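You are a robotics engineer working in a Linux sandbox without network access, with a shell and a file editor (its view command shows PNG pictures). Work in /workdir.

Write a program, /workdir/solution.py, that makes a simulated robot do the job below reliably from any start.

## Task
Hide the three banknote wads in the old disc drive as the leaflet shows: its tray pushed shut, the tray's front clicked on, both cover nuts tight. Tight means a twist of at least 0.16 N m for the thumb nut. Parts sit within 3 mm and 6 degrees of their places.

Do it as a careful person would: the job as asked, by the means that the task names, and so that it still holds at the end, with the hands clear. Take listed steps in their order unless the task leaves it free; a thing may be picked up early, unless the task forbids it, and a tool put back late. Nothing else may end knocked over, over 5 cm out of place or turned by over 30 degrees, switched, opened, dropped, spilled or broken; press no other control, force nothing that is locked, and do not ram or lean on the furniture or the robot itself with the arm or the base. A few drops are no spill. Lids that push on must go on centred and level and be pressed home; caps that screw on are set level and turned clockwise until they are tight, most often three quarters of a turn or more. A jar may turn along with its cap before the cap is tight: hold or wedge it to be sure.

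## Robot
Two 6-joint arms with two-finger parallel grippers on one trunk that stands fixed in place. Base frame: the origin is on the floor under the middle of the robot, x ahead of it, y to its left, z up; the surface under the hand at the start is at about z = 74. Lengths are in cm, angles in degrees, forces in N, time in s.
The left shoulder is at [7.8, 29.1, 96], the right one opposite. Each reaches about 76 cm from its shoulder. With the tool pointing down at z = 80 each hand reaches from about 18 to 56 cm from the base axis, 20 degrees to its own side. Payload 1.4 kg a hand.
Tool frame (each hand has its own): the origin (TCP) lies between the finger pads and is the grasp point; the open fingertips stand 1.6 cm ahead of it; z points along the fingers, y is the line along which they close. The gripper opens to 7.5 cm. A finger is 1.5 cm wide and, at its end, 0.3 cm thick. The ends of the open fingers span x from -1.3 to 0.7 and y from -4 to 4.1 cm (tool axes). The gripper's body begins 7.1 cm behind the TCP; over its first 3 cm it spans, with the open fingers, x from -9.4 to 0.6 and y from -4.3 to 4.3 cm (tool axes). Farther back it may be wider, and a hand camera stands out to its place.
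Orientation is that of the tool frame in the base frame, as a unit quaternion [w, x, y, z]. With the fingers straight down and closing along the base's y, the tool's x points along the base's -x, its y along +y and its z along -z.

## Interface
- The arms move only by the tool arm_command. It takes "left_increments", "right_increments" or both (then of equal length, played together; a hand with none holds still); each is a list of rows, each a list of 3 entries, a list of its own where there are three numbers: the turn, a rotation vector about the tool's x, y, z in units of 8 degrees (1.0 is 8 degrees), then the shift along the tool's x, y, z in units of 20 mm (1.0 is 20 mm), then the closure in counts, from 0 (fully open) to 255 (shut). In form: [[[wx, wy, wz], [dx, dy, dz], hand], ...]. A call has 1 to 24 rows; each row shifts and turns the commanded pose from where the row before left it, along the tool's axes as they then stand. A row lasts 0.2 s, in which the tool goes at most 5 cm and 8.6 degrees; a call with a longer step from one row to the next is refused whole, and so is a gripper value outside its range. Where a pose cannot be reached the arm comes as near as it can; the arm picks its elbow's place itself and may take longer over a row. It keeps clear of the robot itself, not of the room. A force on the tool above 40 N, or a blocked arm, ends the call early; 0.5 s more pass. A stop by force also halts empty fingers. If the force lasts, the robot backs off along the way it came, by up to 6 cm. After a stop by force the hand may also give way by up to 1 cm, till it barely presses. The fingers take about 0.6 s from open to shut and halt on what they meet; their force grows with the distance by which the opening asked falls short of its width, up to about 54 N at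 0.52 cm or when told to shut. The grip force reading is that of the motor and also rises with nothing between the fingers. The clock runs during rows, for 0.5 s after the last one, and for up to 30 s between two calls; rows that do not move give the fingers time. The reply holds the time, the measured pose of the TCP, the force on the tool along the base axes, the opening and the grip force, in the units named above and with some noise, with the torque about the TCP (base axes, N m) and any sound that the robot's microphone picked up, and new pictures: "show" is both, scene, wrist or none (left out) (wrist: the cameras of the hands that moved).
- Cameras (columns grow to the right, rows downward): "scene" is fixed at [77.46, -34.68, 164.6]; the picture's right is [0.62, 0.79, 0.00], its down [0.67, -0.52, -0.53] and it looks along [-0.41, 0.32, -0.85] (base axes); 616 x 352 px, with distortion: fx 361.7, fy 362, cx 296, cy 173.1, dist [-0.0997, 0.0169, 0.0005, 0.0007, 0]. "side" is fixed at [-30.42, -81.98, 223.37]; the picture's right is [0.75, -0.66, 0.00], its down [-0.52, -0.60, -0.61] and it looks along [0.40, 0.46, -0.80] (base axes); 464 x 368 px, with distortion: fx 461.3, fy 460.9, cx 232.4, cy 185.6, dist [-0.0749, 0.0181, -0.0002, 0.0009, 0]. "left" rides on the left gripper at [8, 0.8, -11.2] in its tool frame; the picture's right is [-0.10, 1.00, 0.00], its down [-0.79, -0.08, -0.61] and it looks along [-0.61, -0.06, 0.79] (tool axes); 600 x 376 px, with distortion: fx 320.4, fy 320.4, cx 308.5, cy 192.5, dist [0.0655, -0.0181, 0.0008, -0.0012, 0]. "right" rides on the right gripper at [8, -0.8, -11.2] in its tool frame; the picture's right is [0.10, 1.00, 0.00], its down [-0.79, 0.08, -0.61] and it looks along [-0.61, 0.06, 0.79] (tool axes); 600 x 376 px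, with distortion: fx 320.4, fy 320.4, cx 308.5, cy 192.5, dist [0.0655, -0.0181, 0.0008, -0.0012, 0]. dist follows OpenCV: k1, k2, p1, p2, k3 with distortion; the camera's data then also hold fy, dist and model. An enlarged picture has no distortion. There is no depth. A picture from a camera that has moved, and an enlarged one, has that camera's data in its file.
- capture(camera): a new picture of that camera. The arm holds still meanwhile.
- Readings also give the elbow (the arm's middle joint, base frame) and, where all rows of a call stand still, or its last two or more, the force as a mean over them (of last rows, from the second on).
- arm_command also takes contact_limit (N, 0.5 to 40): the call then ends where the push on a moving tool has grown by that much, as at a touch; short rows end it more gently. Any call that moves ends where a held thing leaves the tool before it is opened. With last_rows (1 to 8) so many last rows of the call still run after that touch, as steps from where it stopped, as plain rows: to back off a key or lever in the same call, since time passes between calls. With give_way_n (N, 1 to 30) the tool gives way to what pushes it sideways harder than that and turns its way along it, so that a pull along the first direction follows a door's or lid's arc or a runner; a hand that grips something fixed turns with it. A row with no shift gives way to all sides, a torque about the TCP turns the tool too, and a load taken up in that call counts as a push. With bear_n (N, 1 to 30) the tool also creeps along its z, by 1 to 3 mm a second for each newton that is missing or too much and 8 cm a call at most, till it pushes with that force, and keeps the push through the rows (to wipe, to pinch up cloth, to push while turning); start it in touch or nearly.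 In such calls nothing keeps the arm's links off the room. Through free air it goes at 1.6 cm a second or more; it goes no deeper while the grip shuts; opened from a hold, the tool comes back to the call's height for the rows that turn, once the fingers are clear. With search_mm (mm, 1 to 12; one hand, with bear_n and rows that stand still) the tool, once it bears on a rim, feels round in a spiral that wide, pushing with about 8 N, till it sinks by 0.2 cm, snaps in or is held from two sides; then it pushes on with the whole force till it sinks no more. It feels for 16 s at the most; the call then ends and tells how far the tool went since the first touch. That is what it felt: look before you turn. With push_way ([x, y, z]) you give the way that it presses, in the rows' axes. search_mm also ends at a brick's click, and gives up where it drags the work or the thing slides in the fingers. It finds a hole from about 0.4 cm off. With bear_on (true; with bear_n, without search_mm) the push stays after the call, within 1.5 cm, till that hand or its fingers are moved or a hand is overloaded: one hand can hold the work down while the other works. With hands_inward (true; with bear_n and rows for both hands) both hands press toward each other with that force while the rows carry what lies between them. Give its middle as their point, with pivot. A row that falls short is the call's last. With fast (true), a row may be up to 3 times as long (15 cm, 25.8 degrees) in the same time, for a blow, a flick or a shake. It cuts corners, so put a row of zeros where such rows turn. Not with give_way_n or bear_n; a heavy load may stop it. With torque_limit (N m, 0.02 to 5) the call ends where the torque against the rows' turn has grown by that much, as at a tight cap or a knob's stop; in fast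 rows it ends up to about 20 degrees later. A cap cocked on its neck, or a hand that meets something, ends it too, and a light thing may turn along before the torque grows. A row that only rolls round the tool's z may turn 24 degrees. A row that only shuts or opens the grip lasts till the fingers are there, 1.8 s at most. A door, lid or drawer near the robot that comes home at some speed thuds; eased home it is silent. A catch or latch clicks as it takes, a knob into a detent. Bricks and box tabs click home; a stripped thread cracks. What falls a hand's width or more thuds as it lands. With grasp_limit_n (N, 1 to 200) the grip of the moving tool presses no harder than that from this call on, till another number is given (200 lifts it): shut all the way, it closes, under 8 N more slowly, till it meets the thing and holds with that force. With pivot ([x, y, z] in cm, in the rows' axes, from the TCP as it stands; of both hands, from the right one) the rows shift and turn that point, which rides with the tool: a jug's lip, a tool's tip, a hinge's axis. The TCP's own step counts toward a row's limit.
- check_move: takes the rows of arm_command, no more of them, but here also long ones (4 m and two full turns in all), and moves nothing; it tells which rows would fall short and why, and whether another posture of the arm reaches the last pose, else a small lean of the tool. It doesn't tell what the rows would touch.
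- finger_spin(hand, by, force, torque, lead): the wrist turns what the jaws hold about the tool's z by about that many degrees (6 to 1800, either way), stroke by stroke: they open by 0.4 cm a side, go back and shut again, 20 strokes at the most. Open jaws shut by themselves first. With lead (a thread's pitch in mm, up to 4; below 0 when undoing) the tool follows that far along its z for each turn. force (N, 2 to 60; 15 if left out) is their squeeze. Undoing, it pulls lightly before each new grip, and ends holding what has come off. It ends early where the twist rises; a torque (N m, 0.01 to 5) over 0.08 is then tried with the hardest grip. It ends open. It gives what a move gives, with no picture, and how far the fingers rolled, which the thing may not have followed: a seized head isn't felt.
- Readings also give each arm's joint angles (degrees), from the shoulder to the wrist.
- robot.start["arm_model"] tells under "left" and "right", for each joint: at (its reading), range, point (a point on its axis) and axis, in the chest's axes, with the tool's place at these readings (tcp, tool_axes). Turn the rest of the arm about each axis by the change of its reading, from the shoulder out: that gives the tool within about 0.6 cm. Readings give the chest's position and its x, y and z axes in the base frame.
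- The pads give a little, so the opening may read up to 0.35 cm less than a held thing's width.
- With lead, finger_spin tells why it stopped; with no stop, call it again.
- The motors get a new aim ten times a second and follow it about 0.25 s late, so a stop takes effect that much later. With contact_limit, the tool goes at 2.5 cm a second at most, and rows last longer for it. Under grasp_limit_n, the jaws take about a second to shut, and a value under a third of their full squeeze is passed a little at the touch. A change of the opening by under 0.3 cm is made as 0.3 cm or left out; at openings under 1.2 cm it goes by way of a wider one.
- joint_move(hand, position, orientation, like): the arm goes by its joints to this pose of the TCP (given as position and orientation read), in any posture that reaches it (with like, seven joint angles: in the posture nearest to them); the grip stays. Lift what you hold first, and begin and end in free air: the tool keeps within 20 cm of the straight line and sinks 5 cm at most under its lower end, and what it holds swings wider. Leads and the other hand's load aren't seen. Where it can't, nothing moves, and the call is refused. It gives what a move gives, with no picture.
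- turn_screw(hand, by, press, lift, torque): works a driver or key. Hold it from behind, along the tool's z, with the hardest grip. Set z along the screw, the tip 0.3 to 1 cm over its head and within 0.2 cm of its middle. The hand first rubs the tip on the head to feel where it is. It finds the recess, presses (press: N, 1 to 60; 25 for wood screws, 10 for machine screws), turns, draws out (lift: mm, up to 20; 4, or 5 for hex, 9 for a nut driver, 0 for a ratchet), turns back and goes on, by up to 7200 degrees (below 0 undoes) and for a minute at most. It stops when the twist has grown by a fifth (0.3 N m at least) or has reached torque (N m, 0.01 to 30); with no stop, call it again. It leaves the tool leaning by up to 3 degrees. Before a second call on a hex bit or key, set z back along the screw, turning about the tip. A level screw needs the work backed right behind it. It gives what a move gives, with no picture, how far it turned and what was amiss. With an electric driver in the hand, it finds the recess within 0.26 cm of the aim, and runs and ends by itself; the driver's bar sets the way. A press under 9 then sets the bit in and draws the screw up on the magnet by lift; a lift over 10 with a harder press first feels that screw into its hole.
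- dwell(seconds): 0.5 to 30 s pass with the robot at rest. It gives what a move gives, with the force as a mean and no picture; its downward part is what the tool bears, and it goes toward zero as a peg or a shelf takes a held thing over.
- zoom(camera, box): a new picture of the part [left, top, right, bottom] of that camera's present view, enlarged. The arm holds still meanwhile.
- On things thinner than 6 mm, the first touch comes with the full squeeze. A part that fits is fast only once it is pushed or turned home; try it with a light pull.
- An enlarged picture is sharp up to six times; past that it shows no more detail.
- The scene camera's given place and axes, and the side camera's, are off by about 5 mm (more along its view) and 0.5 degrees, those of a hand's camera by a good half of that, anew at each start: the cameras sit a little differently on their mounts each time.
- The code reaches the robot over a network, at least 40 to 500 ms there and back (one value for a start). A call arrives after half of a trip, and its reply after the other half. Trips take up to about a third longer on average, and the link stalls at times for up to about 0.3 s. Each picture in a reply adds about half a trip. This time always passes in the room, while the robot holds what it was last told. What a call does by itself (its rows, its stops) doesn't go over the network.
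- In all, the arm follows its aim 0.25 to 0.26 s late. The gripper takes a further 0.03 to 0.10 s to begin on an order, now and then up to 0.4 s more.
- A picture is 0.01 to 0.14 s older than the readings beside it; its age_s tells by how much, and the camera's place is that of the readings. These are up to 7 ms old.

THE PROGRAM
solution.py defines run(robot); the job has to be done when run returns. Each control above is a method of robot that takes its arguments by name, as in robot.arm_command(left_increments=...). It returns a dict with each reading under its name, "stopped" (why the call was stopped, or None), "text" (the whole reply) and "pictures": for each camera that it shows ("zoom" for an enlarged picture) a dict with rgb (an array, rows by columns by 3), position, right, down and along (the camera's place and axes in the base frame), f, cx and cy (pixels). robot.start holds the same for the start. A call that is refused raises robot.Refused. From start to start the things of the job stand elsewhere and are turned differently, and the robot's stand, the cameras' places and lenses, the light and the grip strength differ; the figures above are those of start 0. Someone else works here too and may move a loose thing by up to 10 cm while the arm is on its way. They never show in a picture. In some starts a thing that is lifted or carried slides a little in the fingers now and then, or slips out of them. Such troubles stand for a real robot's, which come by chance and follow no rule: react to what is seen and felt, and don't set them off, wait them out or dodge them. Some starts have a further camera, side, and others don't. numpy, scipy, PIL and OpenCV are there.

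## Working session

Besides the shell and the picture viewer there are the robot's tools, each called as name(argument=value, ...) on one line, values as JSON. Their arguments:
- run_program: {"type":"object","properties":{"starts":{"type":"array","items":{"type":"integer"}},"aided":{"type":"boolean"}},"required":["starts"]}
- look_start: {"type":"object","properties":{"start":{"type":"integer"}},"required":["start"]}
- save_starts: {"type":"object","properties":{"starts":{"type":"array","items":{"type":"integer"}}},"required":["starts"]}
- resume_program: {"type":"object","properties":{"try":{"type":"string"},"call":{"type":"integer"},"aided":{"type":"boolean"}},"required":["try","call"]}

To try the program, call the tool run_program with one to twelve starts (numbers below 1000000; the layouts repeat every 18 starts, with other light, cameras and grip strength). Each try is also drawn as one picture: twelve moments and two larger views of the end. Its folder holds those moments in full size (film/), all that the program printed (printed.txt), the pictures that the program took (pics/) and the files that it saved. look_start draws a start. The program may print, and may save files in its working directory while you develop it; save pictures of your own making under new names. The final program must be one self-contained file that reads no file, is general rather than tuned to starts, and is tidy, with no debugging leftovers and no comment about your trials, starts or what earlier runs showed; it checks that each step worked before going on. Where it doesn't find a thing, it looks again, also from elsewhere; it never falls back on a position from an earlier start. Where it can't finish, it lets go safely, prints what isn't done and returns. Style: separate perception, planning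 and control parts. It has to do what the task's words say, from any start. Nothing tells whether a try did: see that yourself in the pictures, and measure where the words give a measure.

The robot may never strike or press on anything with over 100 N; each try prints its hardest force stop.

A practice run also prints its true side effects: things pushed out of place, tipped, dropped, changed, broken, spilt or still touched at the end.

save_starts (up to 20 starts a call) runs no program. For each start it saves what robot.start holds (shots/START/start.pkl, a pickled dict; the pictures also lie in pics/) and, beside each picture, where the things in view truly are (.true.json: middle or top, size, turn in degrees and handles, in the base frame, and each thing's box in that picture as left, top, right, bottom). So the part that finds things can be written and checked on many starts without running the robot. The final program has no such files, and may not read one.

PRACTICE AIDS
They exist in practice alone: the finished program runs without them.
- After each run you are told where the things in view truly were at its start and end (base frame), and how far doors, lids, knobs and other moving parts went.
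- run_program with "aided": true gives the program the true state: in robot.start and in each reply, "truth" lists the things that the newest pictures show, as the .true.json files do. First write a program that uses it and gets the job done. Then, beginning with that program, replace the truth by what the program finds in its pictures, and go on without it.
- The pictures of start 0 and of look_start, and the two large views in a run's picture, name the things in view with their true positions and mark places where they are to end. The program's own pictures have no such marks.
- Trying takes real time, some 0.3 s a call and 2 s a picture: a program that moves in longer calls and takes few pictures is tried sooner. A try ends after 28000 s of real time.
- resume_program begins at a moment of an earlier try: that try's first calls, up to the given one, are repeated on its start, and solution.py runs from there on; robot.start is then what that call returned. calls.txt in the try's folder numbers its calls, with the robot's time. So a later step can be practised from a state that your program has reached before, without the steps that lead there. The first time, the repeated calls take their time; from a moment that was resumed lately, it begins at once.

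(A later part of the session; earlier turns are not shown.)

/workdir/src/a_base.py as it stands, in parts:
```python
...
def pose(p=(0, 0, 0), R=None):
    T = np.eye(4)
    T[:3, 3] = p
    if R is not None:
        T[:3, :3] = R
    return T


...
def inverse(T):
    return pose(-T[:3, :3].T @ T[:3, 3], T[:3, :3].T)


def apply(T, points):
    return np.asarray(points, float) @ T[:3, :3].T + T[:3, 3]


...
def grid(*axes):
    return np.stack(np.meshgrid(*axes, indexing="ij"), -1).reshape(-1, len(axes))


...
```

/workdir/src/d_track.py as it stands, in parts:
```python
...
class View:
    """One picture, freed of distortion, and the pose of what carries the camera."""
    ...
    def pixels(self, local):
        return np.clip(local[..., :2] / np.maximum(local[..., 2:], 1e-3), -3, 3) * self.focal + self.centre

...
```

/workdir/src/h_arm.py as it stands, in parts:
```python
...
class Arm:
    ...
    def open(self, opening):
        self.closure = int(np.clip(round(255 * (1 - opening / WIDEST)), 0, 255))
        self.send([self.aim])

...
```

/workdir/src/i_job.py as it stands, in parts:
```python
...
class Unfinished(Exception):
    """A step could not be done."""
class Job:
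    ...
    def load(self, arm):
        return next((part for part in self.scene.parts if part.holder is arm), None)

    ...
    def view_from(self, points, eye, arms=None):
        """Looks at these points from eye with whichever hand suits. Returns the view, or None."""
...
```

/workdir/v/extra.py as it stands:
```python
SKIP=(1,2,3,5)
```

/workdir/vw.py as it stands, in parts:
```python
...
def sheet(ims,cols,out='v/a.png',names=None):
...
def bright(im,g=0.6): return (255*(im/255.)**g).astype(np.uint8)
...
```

```bash
cd /workdir && cat src/i_job.py; cat exp/debug.py; cat mk.sh build.sh
```

```text
# ======================================================================================================================
# The job
# ======================================================================================================================

class Unfinished(Exception):
    """A step could not be done."""


class Job:
    PARKING = {"left": (26, 28, 100), "right": (26, -28, 100)}
    BOARD_MIDDLE, BOARD_REACH = (-3.5, -3), (20, 42)

    def __init__(self, robot):
        pictures = robot.start["pictures"]
        self.robot, self.scene = robot, Scene(make_parts())
        self.world, _ = locate_board(pictures["scene"], self.scene)
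        self.arms = [Arm(robot, name, self.world) for name in self.PARKING]
        self.eyes = {arm: Eye(arm, self.scene, pictures[arm.name]) for arm in self.arms}
        self.planner = Planner(self.arms, self.scene)
        self.parked = set()
        for arm, eye in self.eyes.items():
            eye.look(pictures[arm.name])

    def steps(self):
        first, second, card, slim, front, cover, near_nut, far_nut = self.scene.parts
        return [("finding the parts", self.survey),
                ("first thick wad into its pocket", lambda: self.seat(first)),
                ("second thick wad into its pocket", lambda: self.seat(second)),
                ("circuit card onto its posts", lambda: self.seat(card)),
                ("tray pushed shut", self.shut_tray),
                ("slim wad into the tray", lambda: self.seat(slim)),
                ("tray front clicked on", lambda: self.click_on(front)),
                ("cover on", lambda: self.seat(cover)),
                ("first nut tight", lambda: self.screw_on(near_nut)),
                ("second nut tight", lambda: self.screw_on(far_nut))]

    def persist(self, step):
        """Does a step, taking it up again after each mishap."""
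        for _ in range(7):
            try:
                return step()
            except Mishap as mishap:
                print(f"Starting over: {mishap}")
                self.regroup()
        raise Unfinished("it went wrong again and again")

    def regroup(self):
        """Lifts the hands clear after a mishap and makes sure of where the board is."""
        for arm in self.arms:
            part = self.load(arm)
            if part and self.has_left(part):
                arm.open(part.grasp.wide)
                part.pose, part.grasp, part.missed = arm.tool @ part.pose, None, True
            if arm not in self.parked:
                arm.glide(raised(arm.tool, max(3.0, 11 - arm.tool[2, 3])))
                if not self.eyes[arm].look(arm.picture()):
                    self.get_bearings()

    def get_bearings(self):
        for arm in self.arms:
            self.park(arm)
        world, match = locate_board(self.robot.capture(camera="scene")["pictures"]["scene"], self.scene)
        world = world if match > 0.4 else self.world
        for arm in self.arms:
            arm.filter.follow_board(inverse(self.world) @ world, 0.8, 1.0)
            self.eyes[arm].look(arm.picture())
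        self.world = world

    # Moving and looking

    def look(self, arm):
        part = self.load(arm)
        if part and self.has_left(part):
            raise Mishap(f"the {part.name} has left the fingers")
        if not self.eyes[arm].look(arm.picture()):
            raise Mishap("the drive is not seen where it should be")
        return self.eyes[arm].view

    def load(self, arm):
        return next((part for part in self.scene.parts if part.holder is arm), None)

    @staticmethod
    def has_left(part):
        return "left the tool" in (part.holder.reply["stopped"] or "") or part.holder.opening < part.grasp.width - 0.6

    def park(self, arm):
        if arm not in self.parked:
            target = inverse(self.world) @ pose(self.PARKING[arm.name], DOWN)
            arm.follow(self.planner.route(arm, target, self.load(arm)))
            self.parked.add(arm)

    def travel(self, arm, target, alone=True):
        """Takes an arm to a pose over the board, by default with the other one out of its way."""
        for other in self.arms:
            if other is not arm and alone:
                self.park(other)
        self.parked.discard(arm)
        arm.follow(self.planner.route(arm, target, self.load(arm)))

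    def view_from(self, points, eye, arms=None):
        """Looks at these points from eye with whichever hand suits. Returns the view, or None."""
        arm, tool = self.planner.viewpoint(points, np.array(eye, float), arms)
        if arm is None:
            return None
        self.travel(arm, tool, alone=arms is None)
        if arm.closure:
            arm.open(WIDEST)
        return self.look(arm)

    def view_round(self, x, y, distance, arms=None):
        """Looks at the board round a place."""
        for back in (0.4, 0.7, 1.0):
            eye = (x, y, 0) + unit(np.array([-back, 0, 1])) * distance
            view = self.view_from(grid((x - distance / 6, x + distance / 6), (y - distance / 2, y + distance / 2), [0]), eye, arms)
            if view is not None:
                return [view]
        return []

    def survey(self):
        first, second, card, slim, front, cover, *nuts = self.scene.parts
        views = [eye.view for eye in self.eyes.values()]
        for x in (-12, 2, -7):
            for arm, y in zip(self.arms, (19, -22)):
                views += self.view_round(x, y, 36, [arm])
            for part in (cover, card, first, second, slim, front, *nuts):
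                if part.pose is None:
                    find(views, part, self.scene, self.BOARD_MIDDLE, self.BOARD_REACH)
            views, missing = [], [part.name for part in self.scene.parts if part.pose is None]
            if not missing:
                break
        else:
            raise Unfinished("not found: " + ", ".join(missing))
        self.scene.stands = [Body(part.shape, raised(part.pose, -part.shape.corners[:, 2].max())) for part in (card, slim)]
        if first.pose[1, 3] > second.pose[1, 3]:
            first.trade(second)

    def spot(self, arm, part):
        """Looks for a lying part where it should be, and then round about. Returns whether it was seen."""
        view = self.look(arm)
        if not part.seen:
            part.missed = not find([view], part, self.scene, part.pose[:2, 3], 12, 5.5)
        return part.seen

    def recover(self, part):
        """Looks round the place where a part last was, and then all over the board."""
        for x, y, distance in [(*part.pose[:2, 3], 26), (*part.pose[:2, 3], 34), *grid((-13, 2), (0, 24, -26), [34])]:
            if find(self.view_round(x, y, distance), part, self.scene, (x, y), (14, 21), 5.5):
                return
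        raise Unfinished(f"the {part.name} was lost from sight")

    # Picking and putting

    def pick(self, part, grasp):
        """Takes hold of a part. Returns whether the hand has it."""
        arm, planned = grasp.arm, part.body().corners()

        def still_there():
            return self.spot(arm, part) and abs(part.body().corners() - planned).max() < 1.5

        self.travel(arm, raised(part.pose @ grasp.tool, 6))
        if arm.closure:
            arm.open(WIDEST)
        if not still_there():
            return False
        arm.glide(raised(part.pose @ grasp.tool, 2.0))
        if not still_there():
            return False
        arm.open(grasp.wide)
        arm.settle(raised(part.pose @ grasp.tool, 1.8), 0.15)
        arm.glide(raised(part.pose @ grasp.tool, 0.3), 0.5)
        if not still_there():
            return False
        arm.settle(part.pose @ grasp.tool, 0.09, 2.0)
        in_hand = inverse(arm.tool) @ part.pose
        arm.shut(part.squeeze)
        if abs(arm.opening + 0.1 - grasp.width) > 0.4:
            arm.open(grasp.wide)
            return False
        part.pose = shifted(in_hand, (0, -(in_hand @ grasp.tool)[1, 3], 0))
        part.grasp, part.doubt = grasp, part.doubt + spread(0.04, 0.8)
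        arm.glide(raised(arm.tool, 2.5), 0.5)
        self.look(arm)
        return True

    def release(self, part, away=(0, 0, 0)):
        """Opens the fingers, draws them away and up, and looks at what they have left."""
        arm = part.holder
        arm.relax()
        arm.open(part.grasp.loose)
        part.pose, part.grasp, part.doubt = arm.tool @ part.pose, None, spread(0.15, 1.5)
        if np.any(away):
            self.look(arm)
            arm.follow(line(arm.tool, shifted(arm.tool, np.add(away, -0.1 * UP)), 0.4), 0.5, free=False)
            self.look(arm)
        arm.glide(raised(arm.tool, 3), 0.5)

    def set_down(self, part, place, away=(0, 0, 0)):
        """Lays a held part on the board."""
        arm = part.holder
        if place is None:
            raise Unfinished(f"there is no place to lay the {part.name} down")
        self.travel(arm, raised(place, 2) @ inverse(part.pose))
        self.look(arm)
        arm.glide(raised(place, 0.5) @ inverse(part.pose))
        arm.lower(raised(place, -0.15) @ inverse(part.pose), 0, 0.5)
        self.release(part, away)

    def fetch(self, part):
        """Gets a part into a hand that can put it in, with stops to change the grasp. Returns its goal."""
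        for _ in range(8):
            if part.holder:
                goal = self.planner.goal_in_hand(part)
                if goal is not None:
                    return goal
                self.set_down(part, self.planner.place_aside(part))
            if part.missed:
                self.recover(part)
            if part.shape is FRONT:
                self.stand_up(part)
            grasp, place, final = self.planner.transfer(part)
            if grasp is None:
                raise Unfinished(f"no hand can bring the {part.name} to its place")
            if self.pick(part, grasp):
                if final:
                    return place
                self.set_down(part, place)
                self.spot(grasp.arm, part)
        raise Mishap(f"the {part.name} could not be picked up")

    def line_up(self, part, place, approach):
        """Carries a held part by these offsets from its place and holds it just over it."""
        arm = part.holder

        def tool(offset):
            return shifted(place, offset) @ inverse(part.pose)

        if len(approach) > 1:
            self.travel(arm, raised(tool(approach[0]), 1))
        for offset in approach:
            self.look(arm)
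            arm.settle(tool(offset), 0.15, part.radius, 3)
        for _ in range(3):
            self.look(arm)
            if arm.aside(offset_between(arm.tool, tool(approach[-1])), part.radius) < 0.07:
                break
            arm.settle(tool(approach[-1]), 0.06, part.radius)

    def insert(self, part, place, depth):
        """Lowers a held part into its place, if need be a few times. Returns whether it came within depth of it."""
        arm = part.holder
        for attempt in range(4):
            self.line_up(part, place, part.approach[-1 if attempt else 0:])
            if arm.lower(raised(place, -0.1) @ inverse(part.pose), part.radius) - 0.1 < depth:
                return True
            arm.glide(raised(arm.tool, 0.6), 0.5)
        return False

    @staticmethod
    def is_seated(part):
        if part.holder or part.missed or not part.seen:
            return False
        return abs(part.body().corners() - apply(part.goals(yaw_of(part.pose))[0], part.shape.corners)).max() < 0.28

    def seat(self, part):
        for _ in range(4):
            place, arm = self.fetch(part), part.holder
            if self.insert(part, place, 0.17):
                self.release(part)
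                self.spot(arm, part)
                if self.is_seated(part):
                    return
        raise Unfinished(f"the {part.name} does not sit in its place")

    # The tray and its front

    def shut_tray(self):
        for _ in range(3):
            start, end = (pose((0, y, 2.1)) for y in (-12.3 - self.scene.tray_out, -10.9))
            grasp = self.planner.poke([start, end], (0,))
            arm = grasp.arm
            self.travel(arm, raised(start, 5) @ grasp.tool)
            self.look(arm)
            arm.open(0)
            arm.glide(start @ grasp.tool)
            self.look(arm)
            left = arm.push(end @ grasp.tool, (0, 1, 0), 12)
            arm.relax()
            self.scene.tray_out = max(0.0, left - 0.4)
            arm.glide(shifted(arm.tool, (0, -1.5, 0)))
            arm.glide(raised(arm.tool, 6))
            arm.open(WIDEST)
            self.scene.tray_out, match = find_tray(self.look(arm), self.scene)
            if match > 0.45 and self.scene.tray_out < 0.2:
                return
        raise Unfinished("the tray does not stay shut")

    def inspect(self, front):
        """Looks at the front from its sides to tell which way up it lies."""
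        middle = front.pose[:3, 3]
        place = flat_pose(*middle[:2], self.scene.surface(middle[None, :2], front)[0], yaw_of(front.pose))
        across, fits = place[:3, 0] * -np.sign(place[0, 0]), []
        for side in (0.8, -0.8, 1.2, -1.2):
            view = self.view_from(front.body().corners(), middle + unit(across * side + UP) * 22)
            if view is not None:
                fits.append(fit_any_way_up(view, front, self.scene, place))
                evidence = np.sum([[body.evidence for body in row] for row in fits], axis=0)
                print(evidence, np.array([body.match for body in fits[-1]]))
                if np.diff(np.sort(evidence))[-1] > 10 and len(fits) > 1:
                    break
        best = max((row[evidence.argmax()] for row in fits), key=lambda body: body.evidence, default=None)
        if best is None or best.match < 0.55:
            front.missed = True
            raise Mishap("the tray front is not seen where it was")
        front.pose, front.seen, front.inspected = best.pose, True, True
        front.doubt = front.lying_spread(front.pose, 0.25, 0.05, 0.2, 1.5)

    def stand_up(self, front):
        for _ in range(6):
            if not front.inspected:
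                self.inspect(front)
            if front.rest_at(front.pose) is UPRIGHT:
                return
            grasp, place = self.planner.roll(front)
            if grasp is None:
                raise Unfinished("no hand can stand the tray front up")
            if self.pick(front, grasp):
                self.set_down(front, place, -2.5 * unit((place @ grasp.tool)[:3, 2] * (1, 1, 0)))
                front.pose = flat_pose(*front.pose[:2, 3], 0, yaw_of(front.pose)) @ front.rest_at(front.pose)
                front.inspected = False
            if front.missed:
                self.recover(front)
        raise Unfinished("the tray front does not stay upright")

    def click_on(self, front):
        place, arm = self.fetch(front), front.holder
        self.line_up(front, place, front.approach)
        arm.lower(raised(place, 0.25) @ inverse(front.pose), 3)
        self.look(arm)
        arm.push(raised(place, 0.25) @ inverse(front.pose), -UP, 10, 0.15)
        self.release(front)
        self.look(arm)
        top = raised(pose(place[:3, 3]), 0.76)
        grasp = self.planner.poke([top], (0,))
        arm = grasp.arm
        self.travel(arm, raised(top, 2.5) @ grasp.tool)
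        arm.open(0)
        self.look(arm)
        arm.settle(raised(top, 1.0) @ grasp.tool, 0.1, 1)
        arm.push(raised(top, -1) @ grasp.tool, -UP, 26, 0.2)
        arm.relax()
        arm.glide(raised(arm.tool, 4))
        arm.open(WIDEST)
        front.doubt = spread(0.3, 2)
        self.look(arm)

    # The nuts

    def turn_about(self, arm, axis, angle, sink=0.0):
        start = arm.tool
        arm.follow([raised(pose(axis, turn(z=angle * share)) @ pose(-axis) @ start, -sink * share)
                    for share in np.linspace(0, 1, int(abs(angle) / 5) + 2)[1:]], free=False)

    def screw_on(self, nut):
        place, arm = self.fetch(nut), nut.holder
        self.line_up(nut, place, nut.approach)
        arm.lower(raised(place, -0.1) @ inverse(nut.pose), 0)
        self.look(arm)
        self.turn_about(arm, place[:3, 3], FIRST_TURN, 0.2)
        self.look(arm)
        self.release(nut)
        self.spot(arm, nut)
        grasp, heading, span = self.planner.stroke(nut)
        arm = grasp.arm

        def tool():
            return flat_pose(*nut.goal[:2, 3], nut.pose[2, 3], heading) @ grasp.tool

        self.travel(arm, raised(tool(), 2))
        self.look(arm)
        arm.open(grasp.wide)
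        arm.glide(tool())
        for _ in range(14):
            self.look(arm)
            arm.settle(tool(), 0.1, 1, 3)
            arm.shut(15)
            self.turn_about(arm, place[:3, 3], -span, 0.1)
            print("TWIST", arm.twist, arm.reply[arm.name + "_contact_force"], arm.opening, arm.reply[arm.name + "_grip_force"], arm.aim - arm.joints)
            tight = arm.twist > 0.25
            arm.relax()
            arm.open(grasp.wide)
            if tight:
                break
            nut.doubt = nut.doubt + spread((0.01, 0.01, 0.1), 0.1)
            self.turn_about(arm, place[:3, 3], span)
        arm.glide(raised(arm.tool, 3))
        self.look(arm)

    def clear_hands(self):
        for arm in self.arms:
            self.park(arm)


def run(robot):
    job = Job(robot)
    steps_left = job.steps()
    try:
        while steps_left:
            job.persist(steps_left[0][1])
            steps_left.pop(0)
    except (Unfinished, robot.Refused) as trouble:
        print(f"Stopped: {trouble}. Not done: " + "; ".join(name for name, _ in steps_left))
    job.clear_hands()


import pickle as _pickle, traceback as _tb, base64 as _b64, time as _time
np.set_printoptions(suppress=True, precision=2, linewidth=200)
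LOG, _D = [], {'depth': 0, 'rec': None, 'job': None, 'base': 0, 'check': {}}
class _Recorder:
    def __init__(self, robot): self._r = robot; self.start = robot.start; self.Refused = robot.Refused; self.calls = []
    def __getattr__(self, name):
        def call(**kw):
            r = getattr(self._r, name)(**kw); self.calls.append((name, kw, r))
            if r.get('stopped'): _say('STOPPED', r['stopped'])
            if 'sound' in r['text'].lower() or r.get('sound'): _say('SOUND', r.get('sound'), [l for l in r['text'].split('\n') if 'sound' in l.lower()])
            return r
        return call
def _n(): return _D['base'] + len(_D['rec'].calls)
def _say(*a): print('%4d' % _n(), '  ' * _D['depth'], *a)
def _fmt(x):
    if isinstance(x, Part): return x.name
    if isinstance(x, Arm): return x.name
    if isinstance(x, Grasp): return f'<{x.arm.name} p{x.pitch} h{yaw_of(x.tool):.0f} w{x.width}>'
    if isinstance(x, np.ndarray) and x.shape == (4, 4): return f'[{x[0,3]:.2f} {x[1,3]:.2f} {x[2,3]:.2f} y{yaw_of(x):.1f} t{tilt_of(x):.1f}]'
    if isinstance(x, (float, np.floating)): return f'{x:.2f}'
    if isinstance(x, (tuple, list)): return '(' + ' '.join(map(_fmt, x[:6])) + ')'
    if isinstance(x, np.ndarray) and x.size > 12: return '..'
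    if isinstance(x, np.ndarray): return str(x).replace('\n', '')
    if isinstance(x, (View, Scene)): return type(x).__name__
    return str(x)
def _trace(cls, name, before=True, extra=None):
    f = getattr(cls, name, None) if cls else globals().get(name)
    if f is None: return
    def g(*a, **k):
        args = ' '.join(_fmt(x) for x in (a[1:] if cls else a)); n0 = _n()
        if before: _say(name, args)
        _D['depth'] += 1
        try: r = f(*a, **k)
        finally: _D['depth'] -= 1
        if not before or r is not None: _say(name, '' if before else args, '->', _fmt(r), f'({_n() - n0})', extra(*a) if extra else '')
        return r
    if cls: setattr(cls, name, g)
    else: globals()[name] = g
for _name in [k for k, v in vars(Job).items() if callable(v) and not isinstance(v, staticmethod) and k not in ('__init__', 'steps', 'look', 'load', 'travel', 'park', 'spot', 'persist', 'view_round')]: _trace(Job, _name)
_off = lambda arm, T, *a: offset_between(arm.tool, T)
for _name in ('settle', 'lower', 'push'): _trace(Arm, _name, False, _off)
_trace(Arm, 'shut', False, lambda arm, *a: (arm.opening, arm.reply[arm.name + '_grip_force']))
_trace(Planner, 'transfer', False); _trace(Planner, 'roll', False); _trace(Planner, 'stroke', False); _trace(None, 'find', False, lambda v, p, *a: (_fmt(p.pose), p.tone)); _trace(None, 'find_tray', False)
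_look = Eye.look
_note = Eye._note
def _note2(self, part, body):
    _note(self, part, body)
    if body.seen: _D['notes'].append((self.scene.parts.index(part), body.pose, body.held, body.match, body.seen))
Eye._note = _note2
def _look2(self, picture):
    _D['notes'] = []; before = self.arm.tool; ok = _look(self, picture); v = self.view
    txt = ' '.join(f"{self.scene.parts[i].name.split()[-1]}{'*' * h}:{m:.2f}/{s:.0f}" + (_fmt(v.carrier @ T if h else T) if h or self.scene.parts[i] is _D.get('part') else '') for i, T, h, m, s in _D['notes'])
    _say('look', self.arm.name, f'{self.match:.2f}' + '' if ok else 'FAILED %.2f' % self.match, offset_between(before, v.carrier), txt)
    LOG.append(dict(n=_n(), k=len(_D['rec'].calls) - 1, arm=self.arm.name, carrier=v.carrier, mount=self.mount, opening=self.arm.opening, notes=_D['notes'], tray=self.scene.tray_out, ok=ok, joints=self.arm.joints, aim=self.arm.aim))
    return ok
Eye.look = _look2
_pick = Job.pick
def _pick2(self, part, *a): _D['part'] = part; return _pick(self, part, *a)
Job.pick = _pick2
_send = Arm.send
def _send2(self, aims, *a, **k):
    r = _send(self, aims, *a, **k); _D.setdefault('path', []).append((_n(), self.name, self.tool, self.joints, self.aim, self.opening)); return r
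Arm.send = _send2
def _state(job):
    return dict(n=_n(), start=_D['start'], world=job.world, parked=[a.name for a in job.parked], tray=job.scene.tray_out, stands=[b.pose for b in job.scene.stands],
                arms=[dict(f=(a.filter.state, a.filter.doubt, a.filter.last), mount=job.eyes[a].mount, v={k: v for k, v in vars(a).items() if k not in ('robot', 'kinematics', 'filter', 'reply')}) for a in job.arms],
                parts=[{k: getattr(p, k) for k in ('pose', 'doubt', 'tone', 'seen', 'missed')} for p in job.scene.parts])
_init, _steps = Job.__init__, Job.steps
def _init2(self, robot):
    S = globals().get('RESUME')
    if S is None:
        _D['start'] = {k: v for k, v in dict(robot.start).items() if k not in ('pictures', 'text', 'truth')}
        return _init(self, robot)
    S = _pickle.loads(_b64.b64decode(S)); _D['base'] = S['n']; robot.start = _D['start'] = S['start']; _D['skip'] = S['step']
    self.scene = Scene(make_parts()); self.world = S['world']; self.scene.tray_out = S['tray']; self.robot = robot
    self.arms = [Arm(robot, n, self.world) for n in ('left', 'right')]; self.eyes = {}
    for a, s in zip(self.arms, S['arms']):
        a.filter.state, a.filter.doubt, a.filter.last = s['f']; vars(a).update(s['v'])
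        e = self.eyes[a] = Eye.__new__(Eye); e.arm, e.scene, e.mount, e.view, e.match = a, self.scene, s['mount'], None, 0.0
    for p, s in zip(self.scene.parts, S['parts']): vars(p).update(s)
    self.scene.stands = [Body(sh, T) for sh, T in zip((CARD, SLIM_WAD), S['stands'])]
    self.planner = Planner(self.arms, self.scene); self.parked = {a for a in self.arms if a.name in S['parked']}
def _steps2(self):
    def wrapped(k, name, f):
        def g():
            _D['check'][k] = dict(_state(self), step=k); print('=====', k, name, 'call', _n(), 'cpu %.0f' % _time.process_time()); f()
        return name, g
    return [wrapped(k, *s) for k, s in enumerate(_steps(self)) if _D.get('skip', 0) <= k <= globals().get('LAST', 99) and k not in globals().get('SKIP', ())]
Job.__init__, Job.steps = _init2, _steps2
_inner_run = run
def run(robot):
    rec = _D['rec'] = _Recorder(robot)
    try: _inner_run(rec)
    except Exception: print(_tb.format_exc())
    print('===== end', _n(), 'cpu %.0f' % _time.process_time())
    _pickle.dump(dict(start=dict(robot.start), calls=rec.calls, log=LOG, check=_D['check'], path=_D.get('path'), base=_D['base']), open('rec.pkl', 'wb'))
#!/bin/bash
# mk.sh [-r run_dir step] ['python text'] : debug build, optionally resuming at a step of an earlier run
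cd /workdir; : > v/extra.py
if [ "$1" = -r ]; then python3 - $2 $3 <<'PY'
import pickle,sys,base64
S=pickle.load(open(f'runs/{sys.argv[1]}/rec.pkl','rb'))['check'][int(sys.argv[2])]
open('v/extra.py','w').write('\nRESUME = %r\n'%base64.b64encode(pickle.dumps(S)));print('resume at call',S['n'])
PY
shift 3; fi
echo "$1" >> v/extra.py
./build.sh $EXP v/extra.py exp/debug.py
#!/bin/bash
# build.sh [experiment files]: solution.py = src + extra files
cd /workdir && cat src/*.py "$@" > solution.py && python3 -c "import ast;ast.parse(open('solution.py').read())" && wc -l solution.py
```

```bash
cd /workdir && cat show.py dev.py ed.py path.py; ls runs/017_start12 | head; grep -n "=====" runs/017_start12/printed.txt; sed -n '/===== 8/,/===== 9/p' runs/017_start12/printed.txt | cut -c1-260 | head -70
```

```text
# show.py run [call numbers of looks...] : overlay sheet v/a.png
from dev import *
import argparse
ap=argparse.ArgumentParser();ap.add_argument('run');ap.add_argument('n',nargs='*',type=int);ap.add_argument('-s',type=float,default=1);ap.add_argument('-c',type=int,default=3);ap.add_argument('-b',nargs=4,type=int);ap.add_argument('-p',action='store_true')
A=ap.parse_args()
R=pickle.load(open(f'runs/{A.run}/rec.pkl','rb'));ims=[];names=[];P=make_parts()
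for L in R['log']:
    if L['n'] not in A.n: continue
    pic=(R['calls'][L['k']][2] if L['k']>=0 else R['start'])['pictures'][L['arm']]
    v=View(pic,L['carrier'],L['mount']);v.hide_gripper(L['opening']);S=Scene([]);S.tray_out=L['tray']
    im=overlay(v,[] if A.p else S.fixed()+[Body(P[i].shape,T,held=h) for i,T,h,m,s in L['notes']],s=A.s,mask=not A.p)
    if A.b: b=(np.array(A.b)*A.s).astype(int);im=im[b[1]:b[3],b[0]:b[2]]
    ims.append(im);names.append(L['n'])
sheet(ims,min(A.c,len(ims)),names=names)
import glob,pickle,time,json,sys
for _f in sorted(glob.glob('/workdir/src/*.py')): exec(compile(open(_f).read(),_f,'exec'))
from vw import sheet,bright
np.set_printoptions(suppress=True,precision=2,linewidth=220)
def start(s): return pickle.load(open(f'/workdir/shots/{s}/start.pkl','rb'))
def read_pose(r,h):
    q=r[h+'_orientation'];return pose(r[h+'_position'],Rotation.from_quat([*q[1:],q[0]]).as_matrix())
def overlay(view,bodies,others=(),s=1,mask=True):
    im=(255*(np.clip(view.rgb,0,255)/255)**.6)
    if mask: im[view.usable==0]*=np.array([1,.8,.8])
    im=cv2.resize(im.astype(np.uint8),None,fx=s,fy=s,interpolation=cv2.INTER_CUBIC)
    scene=[b for b in (*bodies,*others) if b.shape is not None]
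    for b in bodies:
        e=b.edges(view,scene)
        px,n,w=e.in_picture(view);t,_,f=e.search(view,1.5)
        for a,b_,c,ww in zip(px,t,f,w):
            ok=c>.3*ww and np.linalg.norm(a-b_)<1.2
            cv2.circle(im,tuple(np.round(((a+.5)*s-.5)*8).astype(int)),7,(0,255,0) if ok else (255,0,0),-1,cv2.LINE_AA,3)
    return im
def truth(s):
    T={}
    for f in glob.glob(f'/workdir/shots/{s}/pics/*.true.json'):
        for t in json.load(open(f))['things']: T[(t['name'],tuple(t['centre']))]=t
    return list(T.values())
def edit(p,*pairs):
    s=open(p).read()
    for a,b in pairs:
        assert s.count(a)==1,(p,a,s.count(a))
        s=s.replace(a,b)
    open(p,'w').write(s)
def cut(p,a,b,new):
    s=open(p).read();assert s.count(a)==1,(p,a,s.count(a));i=s.index(a);j=s.index(b,i+1) if b else len(s)
    open(p,'w').write(s[:i]+new+s[j:])
from dev import *
R=pickle.load(open(f'runs/{sys.argv[1]}/rec.pkl','rb'));a,b=int(sys.argv[2]),int(sys.argv[3])
for n,name,T,q,aim,op in R['path']:
    if a<=n<=b:
        r=R['calls'][n-R['base']-1][2]
        print(n,name[0],T[:3,3],turn_vector(T[:3,:3]@DOWN.T),'lag',aim-q,'q',q.round(1),op,r[name+'_contact_force'],r[name+'_wrist_torque'],r[name+'_grip_force'])
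calls.txt
film
film.png
pics
printed.txt
rec.pkl
solution.py
3:===== 0 finding the parts call 0 cpu 4
19:===== 4 tray pushed shut call 4 cpu 48
26:===== 6 tray front clicked on call 44 cpu 49
85:===== 7 cover on call 164 cpu 54
114:===== 8 first nut tight call 221 cpu 56
230:===== 9 second nut tight call 435 cpu 62
350:===== end 658 cpu 67
===== 8 first nut tight call 221 cpu 56
 221  screw_on thumb nut
 221    fetch thumb nut
 221      transfer thumb nut -> (<right p0 h90 w2.3> [-5.20 8.70 4.40 y60.0 t0.0] True) (0) 
 221      pick thumb nut <right p0 h90 w2.3>
 224        look right 0.70 [ 0.04 -0.    0.   -0.02 -0.1  -0.  ] front:0.59/51 nut:0.81/46[-14.03 -19.66 0.04 y-0.0 t0.0] nut:0.79/37
 226        look right 0.73 [ 0.03 -0.03 -0.01 -0.08 -0.08 -0.09] nut:0.76/53[-14.04 -19.64 0.04 y-0.0 t0.0] nut:0.77/41
 228        settle [-14.04 -19.64 3.82 y90.0 t180.0] 0.15 -> True (1) [-0.05 -0.02 -0.02  0.22  0.18  0.06]
 230        look right 0.69 [-0.01  0.04  0.01  0.06  0.02  0.04] nut:0.75/57[-14.04 -19.68 0.04 y-0.0 t0.0] nut:0.74/42
 232        settle [-14.04 -19.68 2.02 y90.0 t180.0] 0.09 2.00 -> True (2) [ 0.05 -0.02  0.05  0.05 -0.06 -0.05]
 233        shut 20 -> None (1) (2.24, 16.2)
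 235        look right 0.61 [-0.01 -0.06 -0.02 -0.15  0.02 -0.08] front:0.60/48 nut*:0.65/40[-13.88 -19.49 2.82 y-0.1 t0.4] nut:0.74/40
 235      pick  -> True (14) 
 235    fetch  -> [-5.20 8.70 4.40 y60.0 t0.0] (14) 
 235    line_up thumb nut [-5.20 8.70 4.40 y60.0 t0.0] [[0.  0.  2.2] [0.  0.  1. ]]
 237      look right 0.85 [-0.13 -0.03 -0.09 -0.43  0.18  0.25] wad:0.92/38 wad:0.83/29 cover:0.87/46 nut*:0.59/41[-5.57 8.94 6.84 y60.3 t10.8]
 239      settle [-5.18 8.72 9.12 y150.0 t169.3] 0.15 1.15 3 -> True (2) [ 0.02  0.01  0.11  0.27 -0.18 -0.08]
 240      look right 0.82 [-0.    0.01  0.01 -0.03 -0.    0.12] wad:0.91/27 cover:0.83/48 nut*:0.56/41[-5.22 8.69 6.50 y60.2 t0.4]
 242      settle [-5.18 8.72 7.92 y150.0 t169.4] 0.15 1.15 3 -> True (2) [-0.    0.   -0.02  0.2  -0.06 -0.05]
 243      look right 0.81 [-0.08  0.03 -0.    0.04  0.11  0.01] wad:0.88/23 cover:0.85/43 nut*:0.58/41[-5.28 8.72 5.40 y60.1 t0.3]
 253      settle [-5.18 8.72 7.93 y150.0 t169.4] 0.06 1.15 -> False (10) [ 0.02 -0.11  0.   -0.14 -0.04 -0.12]
 254      look right 0.80 [ 0.03 -0.06 -0.02 -0.08 -0.   -0.1 ] wad:0.84/21 cover:0.85/44 nut*:0.59/41[-5.19 8.75 5.38 y60.0 t0.1]
 276    lower [-5.18 8.72 6.84 y150.0 t169.3] 0 -> 0.62 (22) [-0.08  0.02 -0.62 -0.02  0.19  0.2 ]
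 277    look right 0.80 [-0.    0.04  0.01  0.04 -0.02  0.06] wad:0.86/17 cover:0.84/46 nut*:0.60/41[-5.12 8.72 4.93 y59.9 t0.2]
 277    turn_about right [-5.2  8.7  4.4] -50 0.20
 279    look right 0.83 [-0.04  0.11 -0.06  0.13  0.04  0.09] cover:0.84/58 nut*:0.58/41[-4.87 8.88 4.81 y10.0 t0.6]
 279    release thumb nut
 283    look right 0.64 [-0.01  0.02 -0.03 -0.03  0.01  0.1 ] wad:0.45/12 cover:0.87/57 nut:0.03/51[-4.86 8.97 4.94 y9.9 t0.6]
 283    find (View) thumb nut Scene [-4.86  8.96] 12 5.50 -> False (0) ('[-4.86 8.96 4.94 y9.9 t0.7]', array([ 0.4 , -1.43], dtype=float32))
 283    stroke thumb nut -> (<left p0 h-0 w2.3> 60 150) (0) 
 287    look left 0.82 [ 0.02 -0.03  0.04  0.14 -0.05 -0.09] wad:0.95/93 wad:0.86/55 cover:0.80/73
 290    look left 0.76 [ 0.01 -0.07  0.05 -0.1  -0.04  0.01] wad:0.92/84 wad:0.79/30 cover:0.75/72
 293    settle [-5.20 8.70 6.92 y60.0 t180.0] 0.10 1 3 -> False (3) [-0.87  0.64 -0.74  1.57  2.   -0.24]
 294    shut 15 -> None (1) (0.51, 17.1)
 294    turn_about left [-5.2  8.7  4.4] -150 0.10
TWIST 0.07 [2.6, -3.8, 2.4] 0.51 17.7 [ 0.19 -0.39  1.14 -0.58  0.54 -0.72]
 298    turn_about left [-5.2  8.7  4.4] 150
 301    look left 0.70 [ 0.02 -0.06 -0.01 -0.07 -0.05 -0.05] wad:0.93/94 wad:0.79/23 cover:0.67/64
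 304    settle [-5.20 8.70 6.92 y60.0 t180.0] 0.10 1 3 -> False (3) [ 0.26 -0.23  0.26 -0.43 -0.51  0.14]
 305    shut 15 -> None (1) (0.0, 0.1)
 305    turn_about left [-5.2  8.7  4.4] -150 0.10
TWIST 0.05 [3.3, -2.6, 0.9] 0.0 0.1 [ 0.39 -0.94  0.49 -0.34 -0.04 -0.66]
 309    turn_about left [-5.2  8.7  4.4] 150
 312    look left 0.71 [-0.02  0.01 -0.02  0.05  0.05 -0.07] wad:0.93/94 wad:0.77/20 cover:0.71/71
 315    settle [-5.20 8.70 6.92 y60.0 t180.0] 0.10 1 3 -> False (3) [ 0.12 -0.01  0.06 -0.12  0.13 -0.02]
 316    shut 15 -> None (1) (0.0, 6.6)
 316    turn_about left [-5.2  8.7  4.4] -150 0.10
TWIST 0.01 [3.4, -3.6, -0.3] 0.0 6.0 [ 0.3  -1.17  0.66 -0.5  -0.04 -0.77]
 320    turn_about left [-5.2  8.7  4.4] 150
 323    look left 0.71 [ 0.01  0.02 -0.01  0.   -0.    0.04] wad:0.93/94 wad:0.78/24 cover:0.72/68
 325    settle [-5.20 8.70 6.92 y60.0 t180.0] 0.10 1 3 -> True (2) [-0.08 -0.05  0.04  0.1   0.05 -0.24]
 326    shut 15 -> None (1) (0.0, 8.8)
 326    turn_about left [-5.2  8.7  4.4] -150 0.10
TWIST 0.07 [-0.6, 2.2, -1.1] 0.0 8.8 [ 0.24 -1.01  0.28 -0.34  0.21 -0.35]
 330    turn_about left [-5.2  8.7  4.4] 150
 333    look left 0.72 [ 0.03 -0.01  0.02 -0.02 -0.06 -0.01] wad:0.93/94 wad:0.79/26 cover:0.74/70
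 336    settle [-5.20 8.70 6.92 y60.0 t180.0] 0.10 1 3 -> False (3) [-0.08  0.08 -0.07  0.29  0.21  0.07]
 337    shut 15 -> None (1) (0.0, 9.8)
 337    turn_about left [-5.2  8.7  4.4] -150 0.10
TWIST 0.05 [2.4, -2.5, -0.9] 0.0 9.7 [ 0.47 -0.94  0.48 -0.43  0.21 -0.49]
 341    turn_about left [-5.2  8.7  4.4] 150
 344    look left 0.72 [-0.07 -0.03 -0.02  0.01  0.07 -0.06] wad:0.92/94 wad:0.81/26 cover:0.69/69
 347    settle [-5.20 8.70 6.92 y60.0 t180.0] 0.10 1 3 -> False (3) [ 0.08 -0.01 -0.06  0.09  0.56  0.05]
 348    shut 15 -> None (1) (0.0, 2.4)
 348    turn_about left [-5.2  8.7  4.4] -150 0.10
TWIST 0.04 [0.7, -1.3, -0.7] 0.0 2.7 [ 0.35 -1.11  0.75 -0.85  0.1  -0.41]
 352    turn_about left [-5.2  8.7  4.4] 150
 355    look left 0.71 [ 0.02  0.01 -0.   -0.01 -0.03  0.05] wad:0.93/94 wad:0.78/25 cover:0.71/70
 357    settle [-5.20 8.70 6.92 y60.0 t180.0] 0.10 1 3 -> True (2) [-0.03  0.02 -0.08  0.51  0.67  0.05]
 358    shut 15 -> None (1) (0.0, 1.9)
```

```bash
cd /workdir && python3 -c "
import json
for t in json.load(open('shots/12/pics/000_scene.true.json')) if isinstance(json.load(open('shots/12/pics/000_scene.true.json')),list) else json.load(open('shots/12/pics/000_scene.true.json')).items(): print(t)
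"; ls shots/12/pics; ls exp
```

```text
('time_s', 0.0)
('things', [{'name': 'green banknote wad', 'centre': [28.7, 23.5, 75.3], 'size': [5.1, 6.5, 1.1], 'yaw': 134.0, 'tilt': 0, 'foot_top_z': [74.8, 75.9], 'box': [231, 110, 258, 128]}, {'name': 'green banknote wad', 'centre': [30.6, 14.5, 75.3], 'size': [5.1, 6.5, 1.1], 'yaw': -90.0, 'tilt': 0, 'foot_top_z': [74.8, 75.9], 'box': [244, 127, 272, 144]}, {'name': 'dummy circuit card', 'centre': [47.3, -40.5, 76.1], 'size': [16.0, 11.2, 1.2], 'yaw': -90.0, 'tilt': 0, 'foot_top_z': [75.5, 76.7], 'box': [362, 242, 457, 323]}, {'name': 'slim banknote wad', 'centre': [32.3, -40.0, 75.8], 'size': [5.1, 6.5, 0.6], 'yaw': -90.0, 'tilt': 0, 'foot_top_z': [75.5, 76.1], 'box': [307, 279, 350, 311]}, {'name': 'drive cover', 'centre': [45.3, 18.1, 76.1], 'size': [20.3, 15.1, 2.7], 'yaw': -90.0, 'tilt': 0, 'foot_top_z': [74.8, 77.5], 'box': [273, 102, 345, 144]}, {'name': 'tray front', 'centre': [29.2, -7.0, 75.6], 'size': [1.2, 14.4, 1.6], 'yaw': 180.0, 'tilt': 0, 'foot_top_z': [74.8, 76.4], 'box': [261, 163, 280, 207]}, {'name': 'thumb nut', 'centre': [29.3, -20.5, 75.5], 'size': [2.4, 2.3, 1.5], 'yaw': -90.0, 'tilt': 0, 'foot_top_z': [74.8, 76.3], 'box': [279, 218, 291, 230]}, {'name': 'thumb nut', 'centre': [29.3, -26.5, 75.5], 'size': [2.4, 2.3, 1.5], 'yaw': -90.0, 'tilt': 0, 'foot_top_z': [74.8, 76.3], 'box': [286, 238, 299, 250]}, {'name': 'old drive tray', 'centre': [43.3, -22.8, 78.0], 'handles': [[43.3, -30.4, 77.8]], 'moves': 'slides', 'axis': [0.0, -1.0, 0.0], 'now': 12.5, 'shut_open': [0.0, 12.5], 'box': [314, 183, 396, 241]}, {'name': 'blue parts board', 'centre': [39.8, -10.0, 74.8], 'size': [80.0, 30.0, 1.6], 'yaw': -90.0, 'tilt': 0, 'foot_top_z': [74.0, 75.6], 'box': [228, 106, 470, 360]}, {'name': 'old disc drive', 'centre':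 [43.3, -7.0, 77.3], 'size': [20.0, 14.6, 5.1], 'yaw': -90.0, 'tilt': 0, 'foot_top_z': [74.8, 79.9], 'box': [288, 135, 376, 207]}, {'name': 'disc drive leaflet', 'centre': [70.6, -10.9, 87.3], 'size': [42.0, 19.3, 26.5], 'yaw': -86.0, 'tilt': 0, 'foot_top_z': [74.0, 100.5], 'box': [366, 33, 554, 238]}])
000_left.json
000_left.png
000_left.true.json
000_right.json
000_right.png
000_right.true.json
000_scene.json
000_scene.png
000_scene.true.json
000_side.json
000_side.png
000_side.true.json
debug.py
fric.py
fric2.py
sysid.py
touch.py
```

```bash
cd /workdir && cat > exp/nut1.py <<'EOF'

def _truth(robot, arm, what='nut'):
    r = robot.capture(camera=arm.name)
    for t in r.get('truth', []):
        if what in t['name']: print('   TRUTH', t)

def _exp(self, nut):
    robot = self.robot
    # close side views of a lying nut and of a stud
    for target, eyeoff in ((nut.pose[:3, 3] + (0, 0, .7), (-11, 0, 9.5)), (np.array([-5.2, 8.7, 4.8]), (-12, 0, 8.5))):
        for k in range(3):
            view = self.view_from(grid(*[(c - .5, c + .5) for c in target]), target + np.array(eyeoff) + (0, 0, 2.5 * k))
            if view is not None: break
        arm = next(a for a in self.arms if self.eyes[a].view is view)
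        px = view.pixels(apply(inverse(view.camera), target))
        print('px', px, arm.name, view.camera)
        box = [int(px[0] - 50), int(px[1] - 35), int(px[0] + 50), int(px[1] + 35)]
        robot.zoom(camera=arm.name, box=box)
        _truth(robot, arm)
    raise Unfinished('exp done')
Job.screw_on = _exp
EOF
EXP=exp/nut1.py ./mk.sh -r 017_start12 8 'LAST=8'
```

```text
resume at call 221
1986 solution.py
```

resume_program(try="017_start12", call=221, aided=true)

```text
start 12: the program ran to its end; ended at 302 s after 12 calls; force stops 0; side effects: none; picture: runs/018_start12/film.png
truly, at the start (base frame, cm): green banknote wad middle [28.7, 23.5, 75.3], turned 134.0 degrees; green banknote wad middle [30.6, 14.5, 75.3], turned -90.0 degrees; dummy circuit card middle [47.3, -40.5, 76.1], turned -90.0 degrees; slim banknote wad middle [32.3, -40.0, 75.8], turned -90.0 degrees; drive cover middle [45.3, 18.1, 76.1], turned -90.0 degrees; tray front middle [29.2, -7.0, 75.6], turned 180.0 degrees; thumb nut middle [29.3, -20.5, 75.5], turned -90.0 degrees; thumb nut middle [29.3, -26.5, 75.5], turned -90.0 degrees; old drive tray middle [43.3, -22.8, 78.0], slid to 12.5 (shut 0.0, open 12.5); blue parts board middle [39.8, -10.0, 74.8], turned -90.0 degrees; old disc drive middle [43.3, -7.0, 77.3], turned -90.0 degrees; disc drive leaflet middle [70.6, -10.9, 87.3], turned -86.0 degrees
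truly, at the end (base frame, cm): green banknote wad middle [28.7, 23.5, 75.3], turned 134.0 degrees; green banknote wad middle [30.6, 14.5, 75.3], turned -90.0 degrees; dummy circuit card middle [47.3, -40.5, 76.1], turned -90.0 degrees; slim banknote wad middle [32.3, -40.0, 75.8], turned -90.0 degrees; drive cover middle [43.3, -6.8, 79.1], turned -90.0 degrees; tray front middle [43.2, -17.7, 78.3], turned -90.0 degrees; thumb nut middle [29.3, -20.5, 75.5], turned -90.0 degrees; thumb nut middle [29.3, -26.5, 75.5], turned -90.0 degrees; old drive tray middle [43.3, -10.2, 78.0], slid to 0.0 (shut 0.0, open 12.5); blue parts board middle [39.8, -10.0, 74.8], turned -90.0 degrees; old disc drive middle [43.3, -7.0, 77.3], turned -90.0 degrees
truly, parts that move: old drive tray slides from 0 (shut) to 125 (open) mm: 125 at the start, -0 to 125 on the way, 0 at the end
===== 8 first nut tight call 221 cpu 1
 221  screw_on thumb nut
 221    view_from .. [-25.04 -19.69  10.23]
 224      look right 0.68 [-0.03 -0.11 -0.05 -0.21  0.22 -0.01] wad:0.84/41 wad:0.52/11 card:0.16/13 front:0.55/52 cover:0.89/45 nut:0.74/65 nut:0.72/53
 224    view_from  -> View (3) 
px [179.39  40.61] right [[ -0.58   0.31   0.75 -25.33]
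 [  0.81   0.27   0.51 -20.43]
 [ -0.05   0.91  -0.41  11.78]
 [  0.     0.     0.     1.  ]]
   TRUTH {'name': 'thumb nut', 'centre': [29.3, -20.5, 75.5], 'size': [2.4, 2.3, 1.5], 'yaw': -90.0, 'tilt': 0, 'foot_top_z': [74.8, 76.3]}
   TRUTH {'name': 'thumb nut', 'centre': [29.3, -26.5, 75.5], 'size': [2.4, 2.3, 1.5], 'yaw': -90.0, 'tilt': 0, 'foot_top_z': [74.8, 76.3]}
 226    view_from .. [-17.2   8.7  13.3]
 230      look left 0.76 [-0.01  0.01 -0.11 -0.14  0.2   0.04] wad:0.92/93 wad:0.83/36 cover:0.67/48
 230    view_from  -> View (4) 
px [155.35 100.53] left [[ -0.58   0.32   0.75 -17.65]
 [  0.8    0.4    0.44   9.41]
 [ -0.16   0.86  -0.48  13.46]
 [  0.     0.     0.     1.  ]]
   TRUTH {'name': 'thumb nut', 'centre': [29.3, -20.5, 75.5], 'size': [2.4, 2.3, 1.5], 'yaw': -90.0, 'tilt': 0, 'foot_top_z': [74.8, 76.3]}
   TRUTH {'name': 'thumb nut', 'centre': [29.3, -26.5, 75.5], 'size': [2.4, 2.3, 1.5], 'yaw': -90.0, 'tilt': 0, 'foot_top_z': [74.8, 76.3]}
Stopped: exp done. Not done: first nut tight
 232  clear_hands 
===== end 233 cpu 1
```

```bash
cd /workdir && ls runs/018_start12/pics | tail -12; cat vw.py | head -30
```

```text
253_right.json
253_right.png
254_zoom.json
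254_zoom.png
256_right.json
256_right.png
260_left.json
260_left.png
261_zoom.json
261_zoom.png
262_left.json
262_left.png
import pickle,cv2,numpy as np
def load(run): return {t:(h,c,l) for t,h,c,l in pickle.load(open(f'runs/{run}/views.pkl','rb'))}
def sheet(ims,cols,out='v/a.png',names=None):
    w=max(i.shape[1] for i in ims);h=max(i.shape[0] for i in ims)
    rows=(len(ims)+cols-1)//cols
    M=np.zeros((rows*h,cols*w,3),np.uint8)
    for k,i in enumerate(ims):
        y,x=k//cols*h,k%cols*w
        M[y:y+i.shape[0],x:x+i.shape[1]]=i
        if names: cv2.putText(M,str(names[k]),(x+3,y+14),0,0.45,(255,255,0),1)
    cv2.imwrite(out,M[...,::-1])
def bright(im,g=0.6): return (255*(im/255.)**g).astype(np.uint8)
def proj(c,P):
    d=np.asarray(P,float)-c['position'];z=d@c['along'];x=d@c['right']/z;y=d@c['down']/z
    k=c.get('dist')
    if k is not None:
        r2=x*x+y*y;f=1+k[0]*r2+k[1]*r2*r2
        x,y=x*f+2*k[2]*x*y+k[3]*(r2+2*x*x),y*f+k[2]*(r2+2*y*y)+2*k[3]*x*y
    return np.stack([x*c['f']+c['cx'],y*c.get('fy',c['f'])+c['cy']],-1)
def ortho(c,O,z,xr,yr,s=30,grid=True):
    xs=np.arange(xr[0],xr[1],1/s);ys=np.arange(yr[0],yr[1],1/s)
    X,Y=np.meshgrid(xs,ys,indexing='ij')
    uv=proj(c,np.stack([X,Y,X*0+z],-1)+O).astype(np.float32)
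    im=cv2.remap(bright(c['rgb']),uv[...,0],uv[...,1],cv2.INTER_CUBIC)
    if grid:
        for x in range(int(xr[0]),int(xr[1])+1):
            for y in range(int(yr[0]),int(yr[1])+1):
                cv2.circle(im,(int((y-yr[0])*s),int((x-xr[0])*s)),1,(255,0,0) if (x%5 or y%5) else (255,255,0),-1)
        for x in range(int(xr[0]),int(xr[1])+1,2): cv2.putText(im,str(x),(0,int((x-xr[0])*s)+4),0,.4,(255,255,0))
        for y in range(int(yr[0]),int(yr[1])+1,2): cv2.putText(im,str(y),(int((y-yr[0])*s)-4,10),0,.4,(255,255,0))
```

```bash
cd /workdir && python3 -c "
import cv2
from vw import *
ims=[bright(cv2.imread('runs/018_start12/pics/%s_zoom.png'%k)[...,::-1]) for k in (254,261)]
print(ims[0].shape)
sheet(ims,2)
"; cat runs/018_start12/pics/254_zoom.json
```

```text
(377, 600, 3)
{"position": [18.31, -26.89, 86.61], "right": [-0.5429, 0.8398, -0.007], "down": [0.3551, 0.2371, 0.9043], "along": [0.7611, 0.4884, -0.427], "f": 1753.5, "cx": 990.8, "cy": 1004.2, "age_s": 0.031}
```

View /workdir/v/a.png

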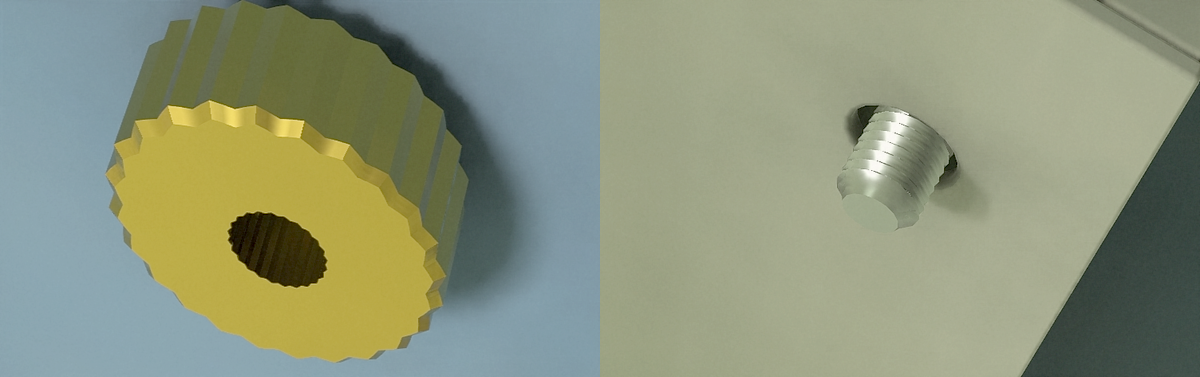

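```bash
cd /workdir && cat > an9.py <<'EOF'
from dev import *
R=pickle.load(open('runs/018_start12/rec.pkl','rb'))
zs=[(k,c) for k,c in enumerate(R['calls']) if c[0]=='zoom']
ims=[]
for (k,c),L,what in zip(zs,R['log'][-2:] if len(R['log'])==2 else R['log'],('nut','stud')):
    pic=c[2]['pictures']['zoom']
    v=View(pic,L['carrier'],L['mount'])
    im=bright(pic['rgb']).copy()
    def ring(c,r,z,col=(255,0,0)):
        a=np.linspace(0,2*np.pi,60);P=np.c_[c[0]+r*np.cos(a),c[1]+r*np.sin(a),a*0+z]
        px=v.pixels(apply(inverse(v.camera),P))
        for p in px: cv2.circle(im,tuple(np.round(p*8).astype(int)),8,col,-1,cv2.LINE_AA,3)
    if what=='nut':
        T=[n for n in L['notes'] if n[0]==6][0][1];print(T[:3,3])
        c=T[:2,3];ring(c,1.15,1.4+T[2,3]);ring(c,.31,1.4+T[2,3]);ring(c,1.15,.4,(0,255,0));ring(c,1.15,0,(0,0,255))
    else:
        c=(-5.2,8.7);ring(c,.19,5.1);ring(c,.3,4.98,(0,255,0));ring(c,.41,4.4,(0,0,255))
    ims.append(im)
sheet(ims,2)
EOF
python3 an9.py
```

```text
[-14.07 -19.62   0.03]
```

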